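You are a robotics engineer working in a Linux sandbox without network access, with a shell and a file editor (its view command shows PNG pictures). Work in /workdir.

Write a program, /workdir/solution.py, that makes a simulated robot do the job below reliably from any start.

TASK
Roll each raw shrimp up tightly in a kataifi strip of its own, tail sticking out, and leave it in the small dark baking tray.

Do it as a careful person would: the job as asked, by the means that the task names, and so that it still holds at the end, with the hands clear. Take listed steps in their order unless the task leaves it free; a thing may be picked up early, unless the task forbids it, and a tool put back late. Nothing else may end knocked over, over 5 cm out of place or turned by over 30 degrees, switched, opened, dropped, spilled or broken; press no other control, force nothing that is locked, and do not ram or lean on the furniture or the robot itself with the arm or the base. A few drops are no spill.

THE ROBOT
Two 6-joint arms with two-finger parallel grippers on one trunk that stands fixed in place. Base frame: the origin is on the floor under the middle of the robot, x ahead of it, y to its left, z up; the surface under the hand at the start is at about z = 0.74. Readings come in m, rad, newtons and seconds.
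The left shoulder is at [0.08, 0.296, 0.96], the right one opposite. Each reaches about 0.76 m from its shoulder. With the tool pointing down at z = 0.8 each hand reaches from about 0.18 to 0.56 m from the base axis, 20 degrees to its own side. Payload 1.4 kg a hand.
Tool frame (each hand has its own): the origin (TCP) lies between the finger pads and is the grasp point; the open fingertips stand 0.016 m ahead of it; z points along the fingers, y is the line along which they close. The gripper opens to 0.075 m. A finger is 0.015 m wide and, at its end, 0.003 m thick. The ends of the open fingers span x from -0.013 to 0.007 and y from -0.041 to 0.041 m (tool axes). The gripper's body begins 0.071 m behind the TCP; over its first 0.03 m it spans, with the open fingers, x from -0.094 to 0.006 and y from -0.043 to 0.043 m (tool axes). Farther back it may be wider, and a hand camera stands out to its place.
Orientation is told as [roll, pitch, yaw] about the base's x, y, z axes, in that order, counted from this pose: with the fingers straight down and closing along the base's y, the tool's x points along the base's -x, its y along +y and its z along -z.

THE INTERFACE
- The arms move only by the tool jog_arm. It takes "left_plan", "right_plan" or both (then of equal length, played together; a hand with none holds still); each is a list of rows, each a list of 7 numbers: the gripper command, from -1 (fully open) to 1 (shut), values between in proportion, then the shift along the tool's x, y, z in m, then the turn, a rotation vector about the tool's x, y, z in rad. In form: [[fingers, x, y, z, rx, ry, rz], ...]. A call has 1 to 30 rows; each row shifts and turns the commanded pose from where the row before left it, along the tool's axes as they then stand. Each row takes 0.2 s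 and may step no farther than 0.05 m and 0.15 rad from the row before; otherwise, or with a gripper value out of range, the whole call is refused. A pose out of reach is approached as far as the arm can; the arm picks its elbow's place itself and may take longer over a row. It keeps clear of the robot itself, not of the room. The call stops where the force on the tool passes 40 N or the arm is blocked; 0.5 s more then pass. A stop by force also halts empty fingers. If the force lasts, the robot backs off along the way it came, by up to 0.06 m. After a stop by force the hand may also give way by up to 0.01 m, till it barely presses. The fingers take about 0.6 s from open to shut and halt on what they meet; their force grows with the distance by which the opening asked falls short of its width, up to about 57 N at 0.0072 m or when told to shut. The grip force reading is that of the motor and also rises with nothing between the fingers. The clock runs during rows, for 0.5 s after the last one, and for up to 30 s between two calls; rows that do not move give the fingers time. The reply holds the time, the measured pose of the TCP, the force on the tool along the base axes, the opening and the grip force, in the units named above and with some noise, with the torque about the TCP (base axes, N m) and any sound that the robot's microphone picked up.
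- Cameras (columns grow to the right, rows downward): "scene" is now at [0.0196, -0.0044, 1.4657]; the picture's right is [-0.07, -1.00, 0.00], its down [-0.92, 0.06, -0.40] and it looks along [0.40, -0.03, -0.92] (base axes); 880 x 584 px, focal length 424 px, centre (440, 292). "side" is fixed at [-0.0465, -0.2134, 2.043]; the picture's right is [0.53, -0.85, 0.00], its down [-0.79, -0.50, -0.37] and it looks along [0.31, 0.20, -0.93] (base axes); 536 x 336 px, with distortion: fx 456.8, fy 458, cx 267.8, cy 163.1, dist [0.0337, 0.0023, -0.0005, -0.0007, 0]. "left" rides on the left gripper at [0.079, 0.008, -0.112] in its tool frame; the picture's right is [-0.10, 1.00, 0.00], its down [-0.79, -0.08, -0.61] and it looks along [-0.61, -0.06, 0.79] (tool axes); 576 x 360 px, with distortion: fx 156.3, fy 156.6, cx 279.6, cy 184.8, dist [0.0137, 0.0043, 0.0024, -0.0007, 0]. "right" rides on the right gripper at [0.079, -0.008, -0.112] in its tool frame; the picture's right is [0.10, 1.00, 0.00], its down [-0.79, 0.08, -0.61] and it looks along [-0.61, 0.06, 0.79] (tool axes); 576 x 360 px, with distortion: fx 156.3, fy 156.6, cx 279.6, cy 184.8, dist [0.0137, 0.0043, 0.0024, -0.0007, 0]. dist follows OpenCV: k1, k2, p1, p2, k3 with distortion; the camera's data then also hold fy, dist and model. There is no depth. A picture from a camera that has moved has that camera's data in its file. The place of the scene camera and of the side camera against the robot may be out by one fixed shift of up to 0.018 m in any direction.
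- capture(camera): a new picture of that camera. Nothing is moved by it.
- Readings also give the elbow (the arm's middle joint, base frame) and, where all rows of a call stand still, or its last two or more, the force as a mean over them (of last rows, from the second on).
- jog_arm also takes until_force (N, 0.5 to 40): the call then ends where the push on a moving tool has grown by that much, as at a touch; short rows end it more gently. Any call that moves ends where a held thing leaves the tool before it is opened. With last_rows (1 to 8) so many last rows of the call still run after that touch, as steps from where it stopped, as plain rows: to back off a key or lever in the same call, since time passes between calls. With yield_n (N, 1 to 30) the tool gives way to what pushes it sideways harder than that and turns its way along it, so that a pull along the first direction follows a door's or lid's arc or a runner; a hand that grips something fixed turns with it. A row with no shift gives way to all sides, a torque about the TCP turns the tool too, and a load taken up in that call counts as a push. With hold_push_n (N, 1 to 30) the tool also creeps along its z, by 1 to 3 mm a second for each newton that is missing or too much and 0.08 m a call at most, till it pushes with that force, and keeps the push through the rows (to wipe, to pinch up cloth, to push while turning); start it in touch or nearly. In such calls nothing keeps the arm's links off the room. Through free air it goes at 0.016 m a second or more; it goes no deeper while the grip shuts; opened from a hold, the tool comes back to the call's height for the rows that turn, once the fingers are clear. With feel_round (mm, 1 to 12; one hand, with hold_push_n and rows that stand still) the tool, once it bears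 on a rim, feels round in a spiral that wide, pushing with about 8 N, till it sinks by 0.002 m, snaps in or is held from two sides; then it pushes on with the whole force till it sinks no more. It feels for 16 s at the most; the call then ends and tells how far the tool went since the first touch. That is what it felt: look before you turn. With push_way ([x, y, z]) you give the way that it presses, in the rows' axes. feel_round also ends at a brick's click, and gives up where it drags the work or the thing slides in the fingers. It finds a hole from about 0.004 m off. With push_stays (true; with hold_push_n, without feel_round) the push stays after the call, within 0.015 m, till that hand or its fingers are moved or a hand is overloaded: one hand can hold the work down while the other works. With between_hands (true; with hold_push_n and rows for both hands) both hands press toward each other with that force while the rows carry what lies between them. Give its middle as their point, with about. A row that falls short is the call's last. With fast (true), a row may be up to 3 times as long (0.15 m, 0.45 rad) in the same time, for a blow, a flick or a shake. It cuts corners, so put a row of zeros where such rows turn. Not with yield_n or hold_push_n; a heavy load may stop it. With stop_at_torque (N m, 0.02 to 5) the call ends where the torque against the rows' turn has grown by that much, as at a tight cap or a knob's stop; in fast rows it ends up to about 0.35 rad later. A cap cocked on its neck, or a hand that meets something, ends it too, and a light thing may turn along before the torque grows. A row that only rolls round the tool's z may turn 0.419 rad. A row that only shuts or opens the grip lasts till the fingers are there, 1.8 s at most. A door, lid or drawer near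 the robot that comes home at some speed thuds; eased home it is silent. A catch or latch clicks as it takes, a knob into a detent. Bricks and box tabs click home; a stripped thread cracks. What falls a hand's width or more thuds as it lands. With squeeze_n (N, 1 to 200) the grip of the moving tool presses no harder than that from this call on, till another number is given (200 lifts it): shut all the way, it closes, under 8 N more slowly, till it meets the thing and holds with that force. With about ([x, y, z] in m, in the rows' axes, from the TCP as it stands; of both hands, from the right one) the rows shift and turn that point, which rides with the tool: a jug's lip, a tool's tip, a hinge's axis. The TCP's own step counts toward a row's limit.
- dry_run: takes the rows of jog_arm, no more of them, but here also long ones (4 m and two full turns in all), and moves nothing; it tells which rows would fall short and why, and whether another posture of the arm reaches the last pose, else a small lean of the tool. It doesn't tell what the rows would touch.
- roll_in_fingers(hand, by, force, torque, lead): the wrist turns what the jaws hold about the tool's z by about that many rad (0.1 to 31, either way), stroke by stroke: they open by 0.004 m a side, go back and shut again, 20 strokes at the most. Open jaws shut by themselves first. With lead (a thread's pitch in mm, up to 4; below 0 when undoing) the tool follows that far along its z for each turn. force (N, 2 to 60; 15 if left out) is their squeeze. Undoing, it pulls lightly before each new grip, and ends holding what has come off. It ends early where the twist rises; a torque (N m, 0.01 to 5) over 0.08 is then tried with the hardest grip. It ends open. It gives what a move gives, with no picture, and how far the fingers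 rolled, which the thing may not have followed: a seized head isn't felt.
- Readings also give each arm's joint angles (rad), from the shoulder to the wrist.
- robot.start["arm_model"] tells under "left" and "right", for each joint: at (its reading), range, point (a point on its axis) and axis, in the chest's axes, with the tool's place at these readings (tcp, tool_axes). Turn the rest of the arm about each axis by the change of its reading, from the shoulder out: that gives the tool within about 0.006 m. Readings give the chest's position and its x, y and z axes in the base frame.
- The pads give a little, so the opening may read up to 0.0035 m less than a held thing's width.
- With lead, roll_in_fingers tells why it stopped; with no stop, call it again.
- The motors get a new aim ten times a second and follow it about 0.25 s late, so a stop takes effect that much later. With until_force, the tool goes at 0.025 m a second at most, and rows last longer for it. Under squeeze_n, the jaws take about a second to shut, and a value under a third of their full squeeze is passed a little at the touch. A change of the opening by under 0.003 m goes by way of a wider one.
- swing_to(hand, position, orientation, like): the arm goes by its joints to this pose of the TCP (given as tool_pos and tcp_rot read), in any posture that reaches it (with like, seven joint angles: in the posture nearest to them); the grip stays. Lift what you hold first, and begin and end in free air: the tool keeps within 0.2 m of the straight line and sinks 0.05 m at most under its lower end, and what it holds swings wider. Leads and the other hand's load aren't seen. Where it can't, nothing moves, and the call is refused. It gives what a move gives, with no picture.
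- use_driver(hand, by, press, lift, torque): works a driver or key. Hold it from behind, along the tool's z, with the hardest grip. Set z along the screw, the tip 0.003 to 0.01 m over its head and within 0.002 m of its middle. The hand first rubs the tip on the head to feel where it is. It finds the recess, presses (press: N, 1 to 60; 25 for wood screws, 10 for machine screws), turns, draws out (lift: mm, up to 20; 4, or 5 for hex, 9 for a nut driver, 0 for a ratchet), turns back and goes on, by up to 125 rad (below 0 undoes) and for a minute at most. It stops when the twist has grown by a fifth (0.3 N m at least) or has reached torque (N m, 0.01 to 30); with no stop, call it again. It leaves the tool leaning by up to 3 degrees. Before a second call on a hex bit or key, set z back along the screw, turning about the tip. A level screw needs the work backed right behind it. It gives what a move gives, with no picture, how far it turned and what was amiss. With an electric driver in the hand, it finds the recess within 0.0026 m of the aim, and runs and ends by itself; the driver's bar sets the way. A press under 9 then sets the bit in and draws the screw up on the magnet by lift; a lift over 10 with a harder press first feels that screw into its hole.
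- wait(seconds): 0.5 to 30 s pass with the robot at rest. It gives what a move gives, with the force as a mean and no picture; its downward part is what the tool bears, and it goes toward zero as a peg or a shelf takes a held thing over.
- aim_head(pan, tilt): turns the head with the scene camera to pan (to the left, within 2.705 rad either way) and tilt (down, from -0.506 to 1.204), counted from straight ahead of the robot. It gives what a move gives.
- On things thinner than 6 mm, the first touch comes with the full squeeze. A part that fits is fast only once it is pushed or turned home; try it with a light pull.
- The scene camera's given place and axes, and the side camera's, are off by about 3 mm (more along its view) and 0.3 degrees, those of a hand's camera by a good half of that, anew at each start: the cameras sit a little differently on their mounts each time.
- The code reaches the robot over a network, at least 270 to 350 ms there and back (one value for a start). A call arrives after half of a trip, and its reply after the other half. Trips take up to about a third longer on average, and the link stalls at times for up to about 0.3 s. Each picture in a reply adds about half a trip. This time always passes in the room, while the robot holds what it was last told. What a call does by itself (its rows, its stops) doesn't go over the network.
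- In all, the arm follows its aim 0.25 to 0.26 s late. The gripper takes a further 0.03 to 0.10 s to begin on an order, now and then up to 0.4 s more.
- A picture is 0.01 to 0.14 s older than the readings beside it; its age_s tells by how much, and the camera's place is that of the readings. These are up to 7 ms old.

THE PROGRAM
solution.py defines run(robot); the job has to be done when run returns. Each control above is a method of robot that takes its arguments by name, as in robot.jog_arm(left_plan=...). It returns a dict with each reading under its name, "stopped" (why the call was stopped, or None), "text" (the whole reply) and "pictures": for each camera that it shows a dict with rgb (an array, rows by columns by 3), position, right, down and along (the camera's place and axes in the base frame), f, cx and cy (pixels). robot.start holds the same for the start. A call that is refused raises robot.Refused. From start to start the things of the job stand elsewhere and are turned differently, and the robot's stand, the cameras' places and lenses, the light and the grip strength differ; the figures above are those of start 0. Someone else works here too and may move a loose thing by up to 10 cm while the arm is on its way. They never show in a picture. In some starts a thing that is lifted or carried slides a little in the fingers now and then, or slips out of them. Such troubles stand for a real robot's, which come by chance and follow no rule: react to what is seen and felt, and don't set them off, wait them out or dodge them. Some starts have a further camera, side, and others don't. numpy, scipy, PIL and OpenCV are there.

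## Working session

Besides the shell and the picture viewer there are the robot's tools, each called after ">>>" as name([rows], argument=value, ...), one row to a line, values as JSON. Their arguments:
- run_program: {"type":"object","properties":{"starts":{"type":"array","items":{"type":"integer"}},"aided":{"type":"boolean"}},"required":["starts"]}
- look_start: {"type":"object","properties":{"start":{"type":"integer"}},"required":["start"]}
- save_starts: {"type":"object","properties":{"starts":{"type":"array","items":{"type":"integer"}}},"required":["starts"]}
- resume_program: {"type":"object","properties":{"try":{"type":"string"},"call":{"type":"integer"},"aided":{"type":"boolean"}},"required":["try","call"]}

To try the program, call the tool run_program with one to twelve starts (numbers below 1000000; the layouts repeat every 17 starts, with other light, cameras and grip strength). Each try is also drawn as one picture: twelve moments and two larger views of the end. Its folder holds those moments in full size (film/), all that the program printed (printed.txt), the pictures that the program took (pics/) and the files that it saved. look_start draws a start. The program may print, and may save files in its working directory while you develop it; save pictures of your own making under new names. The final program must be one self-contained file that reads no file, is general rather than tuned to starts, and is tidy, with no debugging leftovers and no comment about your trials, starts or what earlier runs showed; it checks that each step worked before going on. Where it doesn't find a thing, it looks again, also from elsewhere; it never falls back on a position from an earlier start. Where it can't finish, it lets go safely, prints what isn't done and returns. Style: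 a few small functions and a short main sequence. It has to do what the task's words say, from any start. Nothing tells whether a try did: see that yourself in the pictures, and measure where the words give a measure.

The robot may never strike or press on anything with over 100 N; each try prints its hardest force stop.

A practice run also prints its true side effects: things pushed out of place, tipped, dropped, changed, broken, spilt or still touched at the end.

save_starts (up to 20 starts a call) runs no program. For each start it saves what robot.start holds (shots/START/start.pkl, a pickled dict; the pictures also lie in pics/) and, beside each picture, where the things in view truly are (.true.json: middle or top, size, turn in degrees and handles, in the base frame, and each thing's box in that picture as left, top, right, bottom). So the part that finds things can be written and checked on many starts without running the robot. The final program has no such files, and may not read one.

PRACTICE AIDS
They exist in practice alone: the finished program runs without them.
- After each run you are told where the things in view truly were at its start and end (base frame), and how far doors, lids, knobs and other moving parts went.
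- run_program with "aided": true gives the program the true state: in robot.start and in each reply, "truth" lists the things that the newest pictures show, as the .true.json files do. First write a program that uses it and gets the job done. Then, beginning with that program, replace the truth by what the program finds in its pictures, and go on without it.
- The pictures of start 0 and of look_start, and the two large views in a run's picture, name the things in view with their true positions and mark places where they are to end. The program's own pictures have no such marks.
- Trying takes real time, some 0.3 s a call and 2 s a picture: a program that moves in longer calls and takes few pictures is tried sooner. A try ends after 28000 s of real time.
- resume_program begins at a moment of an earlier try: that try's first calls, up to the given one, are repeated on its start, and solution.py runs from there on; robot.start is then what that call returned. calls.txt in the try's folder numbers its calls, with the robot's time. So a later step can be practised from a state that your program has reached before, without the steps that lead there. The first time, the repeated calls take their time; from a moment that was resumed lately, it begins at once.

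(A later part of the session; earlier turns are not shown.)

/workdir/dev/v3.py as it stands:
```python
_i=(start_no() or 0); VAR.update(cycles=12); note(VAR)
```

View /workdir/v/a.png

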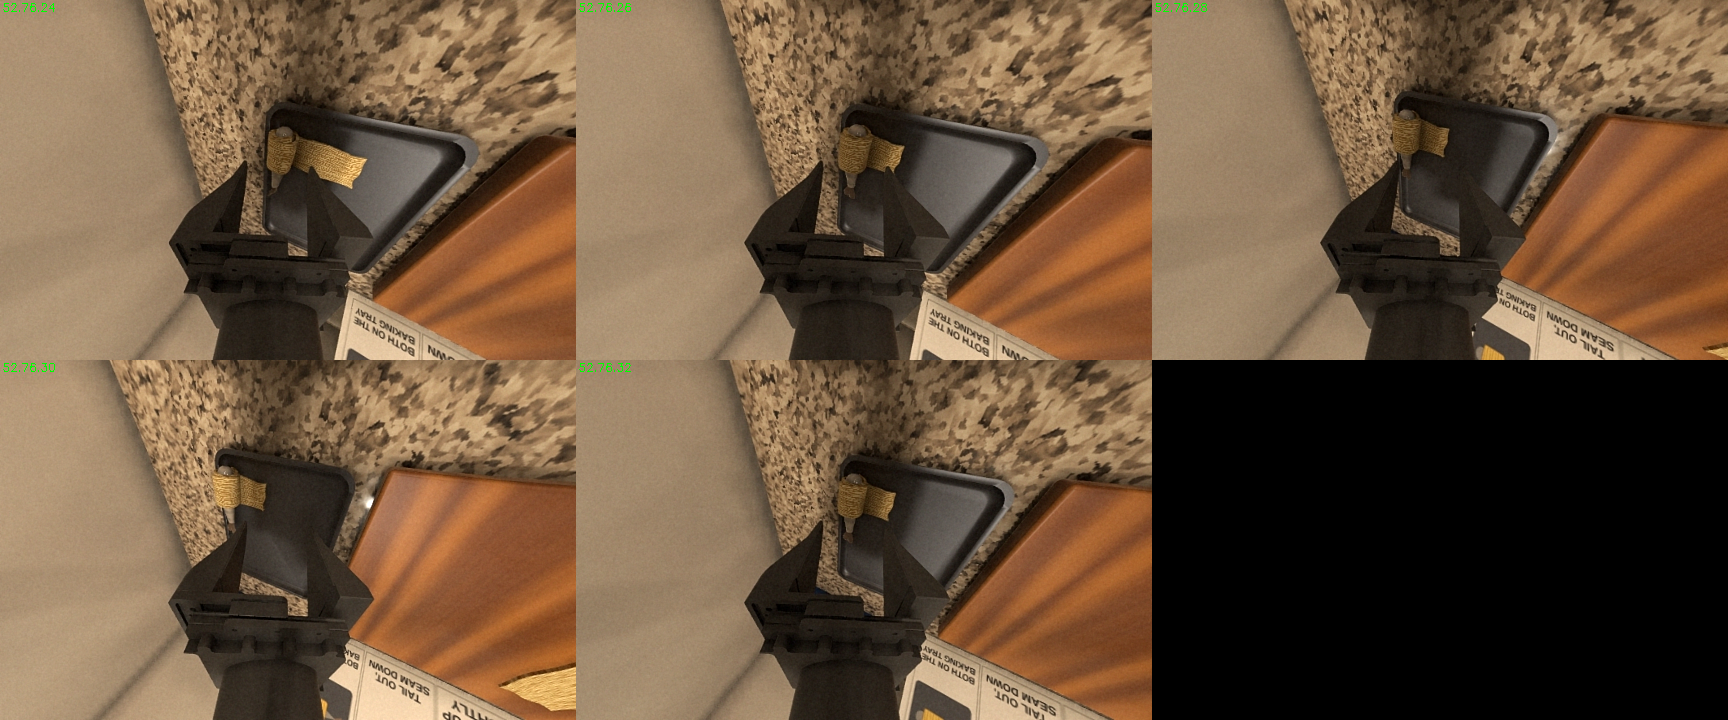

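```bash
cd /workdir/dev; wc -l p0_head.py p1_arm.py p2_see.py p3_roll.py dbg.py v3.py; cat p0_head.py p1_arm.py
```

```text
  208 p0_head.py
  244 p1_arm.py
  168 p2_see.py
  619 p3_roll.py
  101 dbg.py
    1 v3.py
 1341 total
"""Roll each shrimp up in its own kataifi strip and leave the rolls in the baking tray."""
from functools import partial
from itertools import product

import cv2
import numpy as np
from scipy import ndimage
from scipy.spatial.transform import Rotation

rad = np.radians
UP = np.array([0.0, 0.0, 1.0])
DOWN_POSE = np.diag([-1.0, 1.0, -1.0])
TIP = np.array([-0.003, 0.0, 0.016])       # middle of the fingertips in the tool frame
HAND_CORNERS = np.array([[0.082, 0, -0.112], [-0.094, 0, -0.08], [0, 0.04, -0.08], [0, -0.04, -0.08]])   # camera and body
PLATE_EDGE = np.array([0.19, 0.872])       # they keep ahead of this x or above this z
NEAREST_LANE = 0.308                       # least x at which a hand can work in the tray
OPEN = 0.075
WRIST_LAG = np.array([0, 0, 0, 0.45, 0.45, 0.45])          # in rows, behind the big joints
STICTION = rad([0.08, 0.2, 0.15, 0.5, 0.5, 0.5])
JOINT_MARGIN, LEAST_ELBOW, EASY_ELBOW = rad(3), rad(28), rad(48)
ERROR_SPREAD = np.repeat([0.01, 0.06, 0.012, 0.001, 0.003], 3)   # big joints, wrist, base, camera place, camera turn

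COUNTER_Z, BOARD_Z = 0.740, 0.762
BOARD_SIZE = np.array([0.26, 0.30])
STRIP_LENGTH, STRIP_WIDTH, STRIP_THICK = 0.23, 0.038, 0.002
SHRIMP_LENGTH, SHRIMP_RADIUS = 0.095, 0.0105
GRIP_TO_HEAD, GRIP_TO_TAIL = 0.0265, 0.0685                # from the thickest part, which the strip goes round
SHRIMP_TINT = np.array([-0.07, -0.105])    # log red/green and log green/blue, against the counter's
SHADED_TINT = np.array([-0.055, -0.08])    # of a shrimp in the shade of a hand
STRIP_TINT = np.array([0.02, 0.235, 0.45])  # the same, and log brightness
TRAY_SIZE, TRAY_INSIDE = np.array([0.21, 0.17]), np.array([0.204, 0.164])
TRAY_FLOOR_Z, TRAY_RIM_Z, RIM_WIDTH = 0.744, 0.754, 0.005
FLAP = 0.071                               # length of strip before the shrimp
FOLD_RADIUS = 0.0135                       # of a shrimp in its first layer
ROLL_RADIUS = 0.0165                       # of a finished roll
HEAD_TURNS = ((0.0, 1.05), (0.2, 1.0), (-0.2, 1.1), (0.0, 0.9))
OTHER_VIEWS = ((0, 0, 0.02), (0.02, 0.015, 0.03), (-0.015, -0.02, 0.03), (-0.03, 0, 0))   # shifts of a hand that looks again
GRIP_HEIGHT = 0.006                        # of the fingertips over what a gripped shrimp lies on
CARRY_DEPTH = 0.008                        # of the fingertips past the middle of a carried roll
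TAILWARD = 0.005                           # it is held this far off its sleeve's middle, nearer to its balance
LEANS, ANY_LEANS, LOOK_TILT = rad([10, 15, 20, 25, 30, 5, 0]), rad(np.arange(-20, 36, 5)), rad(25)
PINCH_TILT, FOLD_TILT = rad(-5), rad(40)   # of a hand that takes the strip's end off the board, and over the shrimp
FIRST_TILT, LAST_TILT = rad(-18), rad(42)  # between which the hand turns a roll that it holds
SCOOP_TILT = rad(-30)                      # of a hand that takes an end which overhangs the board
CARRY_TILTS = ((-15, -10, -5, 0), (-15, 0, 20, -30), (0, -20, 20, -35))   # degrees, best first: to take, lift and carry a roll
PASSING_TILTS, SETTING_TILTS = (-10, 5, 20), (42, 35, 28)                 # and to set it on the board, or at the tray's wall
EASY_END = 0.43                            # x at which a strip's far end is easily worked on
WALL_GAP = 0.003                           # left between a roll and the tray's wall
PINCH = 0.0012                             # opening that holds the strip without cutting into it
WIPE_OPENINGS = (0.02, 0.03, 0.03, 0.03, 0.03)
GENTLE = 4                                 # squeeze on food, N


class Stuck(Exception):
    """A step that cannot be done."""


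# ---------------------------------------------------------------- geometry

def turn(vector):
    return Rotation.from_rotvec(vector).as_matrix()


def turn_of(matrix):
    return Rotation.from_matrix(matrix).as_rotvec()


def unit(vector):
    return vector / np.linalg.norm(vector, axis=-1, keepdims=True)


def heading(angle):
    return np.array([np.cos(angle), np.sin(angle), 0.0])


def wrapped(angle, period=2 * np.pi):
    return (angle + period / 2) % period - period / 2


def squared_up(matrix):
    u, _, vt = np.linalg.svd(matrix)
    return u @ vt


def pose(point, yaw, tilt=0.0, lean=0.0):
    """Fingertip place and attitude: tilt leans the hand along its closing line, lean toward its camera."""
    return np.array([*point, yaw, tilt, lean], float)


def raised(place, by):
    return place + np.r_[UP * by, 0, 0, 0]


def leaning(places, lean):
    return [np.r_[place[:5], lean] for place in places]


def attitude(place):
    return Rotation.from_euler("ZXY", [place[3], -place[4], -place[5]]).as_matrix() @ DOWN_POSE


class Frame:
    """A level frame: a point, and a heading along which its first axis runs."""

    def __init__(self, point, yaw):
        self.point, self.yaw = np.array(point, float), float(yaw)
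        self.axes = turn(UP * yaw)

    def at(self, along=0.0, across=0.0, up=0.0):
        return self.point + self.axes @ [along, across, up]

    def local(self, points):
        return (points - self.point) @ self.axes


class View:
    """A picture with the place and the lens of its camera."""

    def __init__(self, picture):
        self.rgb = np.asarray(picture["rgb"], np.float32)
        self.position = np.array(picture["position"], float)
        self.axes = squared_up(np.array([picture["right"], picture["down"], picture["along"]], float).T)
        self.lens = np.array([[picture["f"], 0, picture["cx"]], [0, picture.get("fy", picture["f"]), picture["cy"]],
                              [0, 0, 1]], float)
        self.distortion = np.array(picture.get("dist", np.zeros(5)), float)
        self.white = np.zeros(3)

    def pixels(self, points):
        x, y, z = np.moveaxis((points - self.position) @ self.axes, -1, 0)
        x, y = (np.clip(v / np.maximum(z, 1e-4), -3, 3) for v in (x, y))
        k1, k2, p1, p2, k3 = self.distortion
        r2 = x * x + y * y
        gain = 1 + r2 * (k1 + r2 * (k2 + r2 * k3))
        x, y = x * gain + 2 * p1 * x * y + p2 * (r2 + 2 * x * x), y * gain + p1 * (r2 + 2 * y * y) + 2 * p2 * x * y
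        return np.stack([x, y], -1) * self.lens.diagonal()[:2] + self.lens[:2, 2]

    def rays(self, pixels):
        """Directions through these pixels, in the camera's own axes."""
        flat = cv2.undistortPoints(np.float64(pixels).reshape(-1, 1, 2), self.lens, self.distortion)[:, 0]
        return np.c_[flat, np.ones(len(flat))]

    def colours(self, points):
        """Colours seen at a grid of points; black outside the picture."""
        return cv2.remap(self.rgb, self.pixels(points).astype(np.float32), None, cv2.INTER_LINEAR)

    def tints(self, points):
        return tint_of(self.colours(points)) - self.white


def tint_of(rgb):
    """Red against green, green against blue, and brightness, as logarithms."""
    return np.log(rgb + 4) @ np.float32([[1, 0, 0], [-1, 1, 1], [0, -1, 0]])


def grid(frame, along, across, cell):
    """Points of a level grid in this frame, between the given bounds."""
    a, b = np.meshgrid(np.arange(*along, cell), np.arange(*across, cell), indexing="ij")
    return frame.point + a[..., None] * frame.axes[:, 0] + b[..., None] * frame.axes[:, 1]


def board_corners(board, margin=0.0):
    return np.array([board.at(*(BOARD_SIZE / 2 + margin) * signs) for signs in ((-1, -1), (1, -1), (1, 1), (-1, 1))])


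def board_edges(view, board, reach):
    """Where the wood ends within so many pixels of the board's sides: their numbers, and rays in the camera's axes."""
    wood = view.colours(grid(board, (-0.1, 0.1), (-0.12, 0.12), 0.005)).reshape(-1, 3)
    ratio = np.exp(0.45 * np.percentile(tint_of(wood[wood[:, 0] >= min(40, wood[:, 0].max())])[:, 0], 60))
    picture = cv2.GaussianBlur(view.rgb, (0, 0), 0.7)
    picture = picture[..., 0] - ratio * picture[..., 1]
    corners, steps, sides, pixels = board_corners(board), np.arange(-reach - 5, reach + 5.1, 0.5), [], [np.zeros((0, 2))]
    for side, (start, end) in enumerate(zip(corners, np.roll(corners, -1, 0))):
        if np.cross(end - start, view.position - start)[2] < -0.001:
            continue                       # seen from outside, the board's flank blurs its edge
        line = view.pixels(start + np.linspace(0.04, 0.96, 60)[:, None] * (end - start))
        outward = unit(np.gradient(line, axis=0) + 1e-9) @ [[0, 1], [-1, 0]]
        spots = line[:, None] + steps[:, None] * outward[:, None]
        red = ndimage.map_coordinates(picture, spots[..., ::-1].transpose(2, 0, 1), order=1, cval=np.nan)
        spans = np.lib.stride_tricks.sliding_window_view(red, 21, axis=1)
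        inner, outer = spans[..., 2:8].mean(2), spans[..., 13:].mean(2)
        beyond = np.fmax.accumulate(outer[:, ::-1], axis=1)[:, ::-1]
        drop = np.nan_to_num(inner - np.clip(outer + beyond, 0, None) + (spans[..., 9] - spans[..., 11]) / 2)
        for row, best in enumerate(drop.argmax(1)):
            high, low = inner[row, best], outer[row, best]
            if drop[row, best] > 8 and high > 8 and low < 0.25 * high and beyond[row, best] < 0.5 * high:
                past = np.clip((spans[row, best, 5:16] - low) / (high - low), 0, 1).sum() - 5.5
                sides.append(side)
                pixels.append(spots[row, best + 10][None] + 0.5 * past * outward[row])
    return np.array(sides, int), unit(view.rays(np.vstack(pixels))) if sides else np.zeros((0, 3))


def edge_misses(position, axes, sides, rays, board):
    """The angles by which these rays of a camera pass their sides of the board."""
    corners = board_corners(board) - position
    return np.sum(rays @ axes.T * unit(np.cross(np.roll(corners, -1, 0), corners))[sides], axis=1)


def robust_fit(misses, values, spread, scales):
    """The values that make most misses small; spread tells how far from zero each is expected."""
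    for scale in scales:
        now = misses(values)
        slopes = np.array([misses(values + 1e-6 * e) - now for e in np.eye(len(values))]).T / 1e-6
        weights = 1 / (1 + (now / scale) ** 2) ** 2 / 0.025 ** 2
        values = values - np.linalg.solve(slopes.T @ (slopes * weights[:, None]) + np.diag(spread ** -2.0),
                                          slopes.T @ (weights * now) + values / spread ** 2)
    return values


# ---------------------------------------------------------------- the arms

class Arm:
    """One arm, steered by where its fingertips truly are."""

    def __init__(self, robot, name):
        self.robot, self.name = robot, name
        self.side = 1 if name == "left" else -1
        model, chest = robot.start["arm_model"][name], np.array(robot.start["chest position"])
        self.used = np.linalg.norm(model["axis"], axis=1) > 0.5
        self.zero, ranges, self.axes = (np.array(model[k])[self.used] for k in ("at", "range", "axis"))
        self.limits = np.array([ranges[:, 0] + JOINT_MARGIN, ranges[:, 1] - JOINT_MARGIN])
        self.limits[0, 2] = LEAST_ELBOW
        self.pivots = np.array(model["point"])[self.used] + chest
        self.tool = np.array(model["tcp"]) + chest, squared_up(np.array(model["tool_axes"]).T)
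        self.lever = self.forward(np.array([0, 0.4, 1.5, 1.24, 1.57, 0]))[2][:3, 3:]
        self.error = np.zeros(15)          # true minus read, in the order of ERROR_SPREAD
        self.sightings = []                # joint angles, with the board's outline as seen from there
        self.sag = np.zeros(6)             # commanded minus reached joint angles
        self.opening = OPEN
        self.white = np.zeros(3)
        self.read(robot.start)
        self.restart()
        view, (point, axes) = View(robot.start["pictures"][name]), self.aim
        self.mount = axes.T @ (view.position - point), axes.T @ view.axes

    def read(self, reply):
        self.reply, self.width = reply, reply[self.name + "_width"]
        axes = Rotation.from_euler("xyz", reply[self.name + "_tcp_rot"]).as_matrix() @ DOWN_POSE
        self.joints = self.inverse(reply[self.name + "_tool_pos"], axes, np.array(reply[self.name + "_joint angles"])[self.used])[0]

    def restart(self):
        """Go on from the measured pose, which a stop makes the commanded one."""
        self.aim = self.forward(self.joints)[:2]
        self.goal, self.going = self.joints, np.zeros(6)
        self.place = self.true_place(self.joints)

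    def forward(self, joints):
        """TCP, tool axes and Jacobian at these joint angles."""
        axes, shift, hinges, pivots = np.eye(3), np.zeros(3), [], []
        for axis, pivot, step in zip(self.axes, self.pivots, turn(unit(self.axes) * (joints - self.zero)[:, None])):
            hinges.append(axes @ axis)
            pivots.append(axes @ pivot + shift)
            axes = axes @ step
            shift = pivots[-1] - axes @ pivot
        point = axes @ self.tool[0] + shift
        return point, axes @ self.tool[1], np.c_[np.cross(hinges, point - pivots), hinges].T

    def inverse(self, point, axes, joints, low=-np.inf, high=np.inf):
        """Joint angles within these bounds for a TCP pose, and by how much they miss it. The attitude gives way first."""
        weight = np.repeat([1.0, 0.05], 3)
        for _ in range(30):
            here, turned, jacobian = self.forward(joints)
            miss = weight * np.r_[point - here, turn_of(axes @ turned.T)]
            jacobian = jacobian * weight[:, None]
            jacobian = jacobian * np.where(miss @ jacobian > 0, joints < high, joints > low)
            step = np.linalg.solve(jacobian.T @ jacobian + 1e-6 * np.eye(6), miss @ jacobian)
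            if (longest := np.abs(step).max()) < 1e-4:
                break
            joints = np.clip(joints + step * min(1.0, 0.3 / longest), low, high)
        return joints, np.linalg.norm(miss)

    def solve(self, place, seed=None):
        """Joint readings that bring the fingertips to this pose, and by how much they miss it."""
        if seed is None:
            swing = -self.side * np.arctan2(*(place[:3] - self.pivots[0])[1::-1])
            seed = np.array([swing, 0.6, 1.5, 0.9, 1.5, wrapped(self.side * place[3] + swing)])
        axes, offset = attitude(place), self.error[:6]
        joints, miss = self.inverse(place[:3] - axes @ TIP - self.base_shift(self.error), axes,
                                    np.clip(seed, *self.limits) + offset, *(self.limits + offset))
        return joints - offset, miss

    def ease(self, *places):
        """The least bend of the elbow in these poses, as far as more helps; 0 if one is out of reach or too near the trunk."""
        bend = EASY_ELBOW
        for place in places:
            joints, miss = self.solve(place)
            point, axes, _ = self.forward(joints)
            if miss > 5e-4 or np.any(np.all((point + HAND_CORNERS @ axes.T)[:, ::2] < PLATE_EDGE, axis=1)):
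                return 0.0
            bend = min(bend, joints[2])
        return bend

    def reaches(self, *places):
        return self.ease(*places) > 0

    def least_lean(self, *places, leans=LEANS):
        """The first lean with which all these poses are reached with ease, or else best; None if there is none."""
        lean = max(leans, key=lambda lean: self.ease(*leaning(places, lean)))
        return lean if self.reaches(*leaning(places, lean)) else None

    def base_shift(self, error):
        """Wrist errors turn the hand but hardly shift the fingertips while they point down; this makes up for it."""
        return error[6:9] - self.lever @ error[3:6]

    def true_tool(self, joints, error):
        point, axes, _ = self.forward(joints + error[:6])
        return point + self.base_shift(error), axes

    def true_camera(self, joints, error):
        point, axes = self.true_tool(joints, error)
        return point + axes @ (self.mount[0] + error[9:12]), axes @ turn(error[12:]) @ self.mount[1]

    def true_place(self, joints):
        point, axes = self.true_tool(joints, self.error)
        yaw, tilt, lean = Rotation.from_matrix(axes @ DOWN_POSE).as_euler("ZXY")
        expected = self.side * (joints[5] - joints[0])
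        return pose(point + axes @ TIP, expected + wrapped(yaw - expected), -tilt, -lean)

    def rows(self, goals, widths):
        """Rows that lead each joint by its lag and friction, so that the fingertips keep to the path."""
        goals = np.vstack([goals[:1], goals, goals[-1:], goals[-1:]])
        speeds = (goals[2:] - goals[:-2]) / 2
        goals = (goals[2:] + 4 * goals[1:-1] + goals[:-2]) / 6
        rows = []
        for goal, speed, width in zip(goals, speeds, widths + widths[-1:]):
            self.going = np.clip(self.going + speed / STICTION, -1, 1)
            point, axes, _ = self.forward(goal + WRIST_LAG * speed + STICTION * self.going + self.sag)
            shift, swing = self.aim[1].T @ (point - self.aim[0]), turn_of(self.aim[1].T @ axes)
            parts = int(max(np.linalg.norm(shift) / 0.049, np.linalg.norm(swing) / 0.148)) + 1
            for part in range(parts):
                piece = turn(swing * part / parts).T @ shift / parts
                rows.append([float(1 - 2 * width / OPEN), *map(float, piece), *map(float, swing / parts)])
            self.aim = point, axes
        return rows

    def play(self, rows, **options):
        self.read(self.robot.jog_arm(**{self.name + "_plan": rows}, **options))
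        if self.reply["stopped"] or "short" in self.reply["text"]:
            note("STOP", self.name, (self.reply["stopped"] or "")[:90], [l[60:190] for l in self.reply["text"].split("\n") if "short" in l]) #DBG
            self.restart()
            return False
        return True

    def follow(self, goals, widths, free, thin=False):
        """Play these joint goals and openings, one for each row. True if nothing stopped the arm.

        A thin thing shifts in the fingers without being lost, so a stop for that reason does not end the move."""
        self.opening, place, first = widths[-1], self.place, 0
        while first < len(goals) - 1:
            count, before = 28, (self.aim, self.going)
            while len(rows := self.rows(goals[first:first + count + 1], widths[first:first + count + 1])) > 30:
                count, (self.aim, self.going) = count - 1, before
            if not self.play(rows):
                if not (thin and "left the tool" in (self.reply["stopped"] or "")):
                    return False
                count = 1 + np.abs(goals[first:first + count] - self.joints).sum(1).argmin()
            first += count
        self.goal, self.place = goals[-1], place
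        if free:
            self.sag = np.clip(self.sag + 0.25 * np.clip(self.goal - self.joints, -0.02, 0.02), -0.05, 0.05)
        return True

    def move(self, *places, opening=None, step=0.02, swing=0.07, free=False, thin=False):
        """Move along straight legs through these poses; an opening of 0 keeps the grip shut."""
        goals, widths, start = [self.goal], [self.opening], self.place
        openings, steps = (np.broadcast_to(v, len(places)) for v in (self.opening if opening is None else opening, step))
        for place, width, step in zip(places, openings, steps):
            leg, before = place - start, widths[-1]
            leg[3] = wrapped(leg[3])
            count = int(np.ceil(max(np.linalg.norm(leg[:3]) / step, np.linalg.norm(leg[3:]) / swing, 1e-9)))
            for share in np.arange(1, count + 1) / count:
                goal, miss = self.solve(start + share * leg, goals[-1])
                if miss > 0.03:
                    raise Stuck("the " + self.name + " hand's way leads out of its reach")
                goals.append(goal)
                widths.append(before + share * (width - before) if before else width)
            start = place
        self.place = start
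        return self.follow(np.array(goals), widths, free, thin)

    def travel(self, place, opening=None, step=0.04, thin=False):
        """Go to a pose through free air, by the joints."""
        goal = self.solve(place)[0]
        count = int(max(np.abs(goal - self.goal).max() / 0.11, np.linalg.norm((place - self.place)[:3]) / step)) + 2
        self.place = place
        return self.follow(np.linspace(self.goal, goal, count + 1),
                           [self.opening if opening is None else opening] * (count + 1), True, thin)

    def feel(self, place):
        """Lower the fingers in small steps onto the surface expected at this pose. Returns the surface's height."""
        place = raised(place, self.corner(place) + 0.009)
        self.move(place, free=True)
        idle = self.reply[self.name + "_wrist_force"][2]
        for depth in np.arange(0.002, 0.03, 0.002):
            if not self.move(raised(place, -depth)) or self.reply[self.name + "_wrist_force"][2] > idle + 7:
                break
        return self.true_place(self.joints)[2] - self.corner(place)

    def corner(self, place):
        """How far the lowest corner of a finger lies under the middle of the fingertips."""
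        return self.opening / 2 * abs(np.sin(place[4])) + 0.0075 * abs(np.sin(place[5]))

    def grip(self, opening, force=200):
        """Set the opening; 0 shuts with this force. Returns the width reached."""
        self.opening = opening
        self.play([[1 - 2 * opening / OPEN] + [0.0] * 6] * 2, squeeze_n=force)
        return self.width

    def holds(self):
        return self.opening == 0 and self.width > 0.015

    def look(self):
        """A new view from the hand's camera, put at the place where that camera truly is."""
        before = 0
        for _ in range(4):                 # a picture is older than its readings, so it counts once the next one is alike
            view = View(self.robot.capture(camera=self.name)["pictures"][self.name])
            shades = np.log(cv2.resize(view.rgb[..., 1], None, fx=1 / 6, fy=1 / 6, interpolation=cv2.INTER_AREA) + 20)
            if np.std(shades - before) < 0.04:
                break
            before = shades
        axes = view.axes @ self.mount[1].T
        self.joints = self.inverse(view.position - axes @ self.mount[0], axes, self.joints)[0]
        view.position, view.axes = self.true_camera(self.joints, self.error)
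        view.white = self.white
        return view

    def seek(self, find, *hints):
        """What find makes of the hand's view, or None. The hand rises and shifts for further looks if need be."""
        home, found = self.place, find(self.look(), *hints)
        for shift in OTHER_VIEWS:
            if not found and self.reaches(place := home + np.r_[shift, 0, 0, 0]):
                self.move(place, free=True)
                found = find(self.look(), *hints)
        return found

    def learn_from(self, view, board):
        """Refit the arm's errors to all its views of the board. Returns how many edge points of this view fit."""
        self.sightings.append((self.joints, view))
        for reach in (35, 15, 8, 4) if len(self.sightings) < 4 else (10, 4):
            edges = []
            for joints, seen in self.sightings:
                seen.position, seen.axes = self.true_camera(joints, self.error)
                edges.append((joints, board_edges(seen, board, reach)))

            def misses(error):
                return np.concatenate([edge_misses(*self.true_camera(j, error), *found, board) for j, found in edges])

            self.error = robust_fit(misses, self.error, ERROR_SPREAD, np.geomspace(reach / 150, reach / 600, 4))
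        self.place = self.true_place(self.goal)
        view.position, view.axes = self.true_camera(self.joints, self.error)
        return np.sum(np.abs(edge_misses(view.position, view.axes, *edges[-1][1], board)) < 0.012)
```

```bash
cd /workdir/dev; cat p2_see.py
```

```text
# ---------------------------------------------------------------- seeing

def woodiness(tint):
    return np.clip(tint[..., 0] / 0.15, 0, 1)


def yellowness(tint):
    redder = tint[..., 0] - 0.36 * tint[..., 1]
    return np.clip(tint[..., 1] / 0.14 - 0.25, 0, 1) * np.clip(0.9 - redder / 0.09, 0, 1) * (redder > -0.2)


def darkness(tint):
    dark = np.clip(-(tint[..., 0] + tint[..., 1]) / 0.25, 0, 1) * (tint[..., 0] > -0.3)
    return np.where(tint[..., 2] > -2.8, dark, 0.4)        # black lies outside the picture


def greyness(tint, grey):
    distance = np.linalg.norm((tint[..., :2] - grey) / [0.07, 0.085], axis=-1)
    return np.exp(-distance ** 4) * np.clip(tint[..., 2] / 0.4 + 3, 0, 1)


def box_outline(size, along, across):
    return np.maximum(np.abs(along) - size[0] / 2, np.abs(across) - size[1] / 2)


def shrimp_outline(along, across):
    radius = np.interp(along, [-0.053, -0.03, -0.005, 0.017], [0.0055, 0.008, 0.0102, 0.0097])
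    return np.maximum(np.hypot(np.maximum(along - 0.017, 0), across) - radius, -0.053 - along)


def matches(values, points, outline, half, band, angles, depth=1.0):
    """Places where the values are high inside an outline, to this depth, and low in a band round it.

    Returns (score, frame) pairs, best first."""
    cell = np.linalg.norm(points[1, 0] - points[0, 0])
    steps = np.arange(-int(half / cell), int(half / cell) + 1) * cell
    offsets = steps[:, None, None] * unit(points[1, 0] - points[0, 0]) + steps[None, :, None] * unit(points[0, 1] - points[0, 0])
    scores = []
    for angle in angles:
        distance = outline(offsets @ heading(angle), offsets @ heading(angle + np.pi / 2))
        core, body, whole = (np.clip(0.5 - (distance - edge) / cell, 0, 1) for edge in (-depth, 0, band))
        inside, outside = body - core, whole - body
        scores.append(cv2.filter2D(np.float32(values), -1, np.float32(inside / inside.sum() - outside / outside.sum())))
    best, turns = np.max(scores, 0), np.argmax(scores, 0)
    peaks = np.argwhere(best == ndimage.maximum_filter(best, int(0.06 / cell)))
    return sorted(((best[i, j], Frame(points[i, j], angles[turns[i, j]])) for i, j in peaks), key=lambda match: -match[0])


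def granite_tint(view, board):
    """The colour of the counter beside the board, against which all tints of this camera are told."""
    points = grid(Frame(board.at(up=COUNTER_Z - BOARD_Z), board.yaw), (-0.16, 0.13), (-0.19, 0.19), 0.002)
    colours = view.colours(points)[box_outline(BOARD_SIZE, *board.local(points).transpose(2, 0, 1)[:2]) > 0.015]
    return np.median(tint_of(colours[colours.sum(1) > 30]), 0)


def find_board(view):
    """The board's top. The camera's height is put right by the board's known size."""
    points = grid(Frame(UP * BOARD_Z, 0), (0.17, 0.75), (-0.45, 0.45), 0.004)
    view.white = np.median(tint_of(view.colours(points[20:110, 15:-15])), (0, 1))
    score, board = matches(woodiness(view.tints(points)), points, partial(box_outline, BOARD_SIZE), 0.22, 0.02,
                           rad(np.arange(-30, 31, 2)))[0]
    if score < 0.35:
        return None
    for reach in (8, 3):
        sides, rays = board_edges(view, board, reach)

        def misses(change):
            moved = Frame(board.point + change[:3], board.yaw + change[3])
            return 3 * edge_misses(view.position, view.axes, sides, rays, moved)

        change = robust_fit(misses, np.zeros(4), np.array([0.02, 0.02, 0.012, 0.1]), np.geomspace(0.05, 0.01, 4))
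        board = Frame(board.point + change[:3] * [1, 1, 0], board.yaw + change[3])
        view.position[2] -= change[2]
    view.white = granite_tint(view, board)
    return board


def find_strips(view, board):
    """The middle of each strip that lies flat on the board, from right to left."""
    points = grid(board, (-0.19, 0.17), (-0.23, 0.19), 0.002)
    found = matches(yellowness(view.tints(points)), points, partial(box_outline, (STRIP_LENGTH, STRIP_WIDTH)), 0.135, 0.012,
                    rad(np.arange(-90, 90, 1)))
    return sorted((Lane(strip.point, strip.yaw) for score, strip in found[:2] if score > 0.5), key=lambda strip: strip.point[1])


def find_tray(view, board):
    points = grid(Frame(board.point * [1, 1, 0] + [0, 0, TRAY_RIM_Z], 0), (-0.3, 0.3), (-0.56, -0.1), 0.002)
    tint = view.tints(points)
    score, tray = matches(darkness(tint), points, partial(box_outline, TRAY_SIZE), 0.15, 0.015, rad(np.arange(-40, 41, 2)))[0]
    return Frame([*tray.point[:2], TRAY_FLOOR_Z], tray.yaw) if score > 0.35 else None


def find_shrimps(view, grey, around, size, cell, angles):
    """Bare shrimps near this point of a floor, clearest first: frames under their thickest part that point to the head."""
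    points = grid(Frame(around + UP * SHRIMP_RADIUS, 0), (-size[0], size[0]), (-size[1], size[1]), cell)
    found = matches(greyness(view.tints(points), grey), points, shrimp_outline, 0.065, 0.007, angles)
    return [(score, Frame(shrimp.at(up=-SHRIMP_RADIUS), shrimp.yaw)) for score, shrimp in found if score > 0.1]


def strip_white(view, strips):
    """The counter's tint for this camera, told from the strips that it sees."""
    colours = np.concatenate([view.colours(grid(strip, (-0.09, 0.09), (-0.01, 0.01), 0.002)).reshape(-1, 3) for strip in strips])
    colours = colours[colours.sum(1) > 0.5 * np.percentile(colours.sum(1), 90)]
    return np.median(tint_of(colours), 0) - STRIP_TINT


def end_outline(along, across):
    return np.maximum(np.abs(across) - STRIP_WIDTH / 2, -along)


def find_shrimp(view, near, swing):
    """The bare shrimp that lies close to this frame, along it within so many degrees, or None. In doubt it points the same way."""
    angles = near.yaw + rad(np.arange(-swing, swing, 3))
    found = [(score - doubt - np.linalg.norm(shrimp.point - near.point), shrimp) for flip, doubt in ((0, 0), (np.pi, 0.02))
             for score, shrimp in find_shrimps(view, SHADED_TINT, near.point, (0.075, 0.075), 0.0015, angles + flip) if score > 0.35]
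    return max(found, key=lambda match: match[0])[1] if found else None


def find_bare_shrimps(view, board):
    """Shrimps on the board or on the counter to its left, each with how clearly it shows."""
    middle, size = np.array([0.46, board.point[1] + 0.16, COUNTER_Z + 0.003]), np.array([0.29, 0.34])
    found = [(score, shrimp) for score, shrimp in find_shrimps(view, SHRIMP_TINT, middle, size, 0.002, rad(np.arange(0, 360, 5)))
             if score > 0.5 and np.all(np.abs(shrimp.point - middle)[:2] < size - 0.03)]
    for _, shrimp in found:
        if box_outline(BOARD_SIZE, *board.local(shrimp.point)[:2]) < 0.005:
            shrimp.point += (view.position - shrimp.point) * (BOARD_Z - middle[2]) / (view.position[2] - middle[2])
    return found


def find_end(view, lane, reach=0.035):
    """The lane, moved to where the end of its strip lies within this reach along it, or None."""
    points = grid(Frame(lane.at(up=STRIP_THICK), lane.yaw), (-0.035 - reach, 0.035 + reach), (-0.06, 0.06), 0.001)
    found = matches(yellowness(view.tints(points)), points, end_outline, 0.04, 0.008, lane.yaw + rad(np.arange(-6, 7, 2)))
    return next((Lane(end.at(up=-STRIP_THICK), lane.yaw) for score, end in found
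                 if score > 0.4 and np.all(np.abs(lane.local(end.point)[:2]) < [reach, 0.035])), None)


def pastry(view, points):
    """Which of these points show kataifi, and not just its mirror image in the tray."""
    tint = view.tints(points)
    yellow = ndimage.median_filter(yellowness(tint), 3) > 0.45
    return yellow & (tint[..., 2] > np.median(tint[yellow, 2]) - 0.85) if yellow.any() else yellow


def find_roll(view, near, radius):
    """A lane that starts under the wrapped shrimp close to this one, or None. It tells where the strip's free end is."""
    ahead, _, above = near.local(view.position) - UP * radius
    points = grid(Frame(near.at(up=radius), near.yaw), (-0.06, 0.06), (-0.045, 0.045), 0.001)
    sleeve = pastry(view, points)
    back = np.argmax(ndimage.minimum_filter1d(sleeve.sum(1), 9, origin=-4) > 13)
    if not 3 < back < 90 or sleeve[back + 4:back + 24].sum(1).min() < 18:
        return None
    across = np.average(np.arange(90), weights=sleeve[back + 1:back + 7].sum(0))
    roll = Lane(points[back, int(across)] + near.axes @ [(radius + 0.002) * np.hypot(1, ahead / above), 0, -radius], near.yaw)
    flat = pastry(view, grid(Frame(roll.at(up=STRIP_THICK), near.yaw), (-0.01, 0.19), (-0.055, 0.055), 0.001))
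    roll.loose = 0.001 * np.argmax(np.cumsum(np.minimum(flat.sum(1), 32) - 14)) - 0.01
    return roll


def find_wall(view, wall, middle):
    """The lane from the tray's wall, moved to where the tray's rim now is, or None. The tray's middle lies so far across."""
    centre = Frame(wall.at(TRAY_INSIDE[1] / 2, middle, TRAY_RIM_Z - TRAY_FLOOR_Z), wall.yaw)
    points = grid(centre, (-0.15, 0.15), (-0.17, 0.17), 0.001)
    found = matches(darkness(view.tints(points)), points, partial(box_outline, TRAY_SIZE[::-1] + 0.004), 0.135, 0.005,
                    wall.yaw + rad(np.arange(-10, 10.1, 1)), 0.005)
    Lane.score = next((score for score, tray in found if np.linalg.norm(tray.point - centre.point) < 0.035), 0) #DBG2
    return next((Lane(tray.at(-TRAY_INSIDE[1] / 2, -middle, TRAY_FLOOR_Z - TRAY_RIM_Z), tray.yaw) for score, tray in found
                 if score > 0.1 and np.linalg.norm(tray.point - centre.point) < 0.035), None)
```

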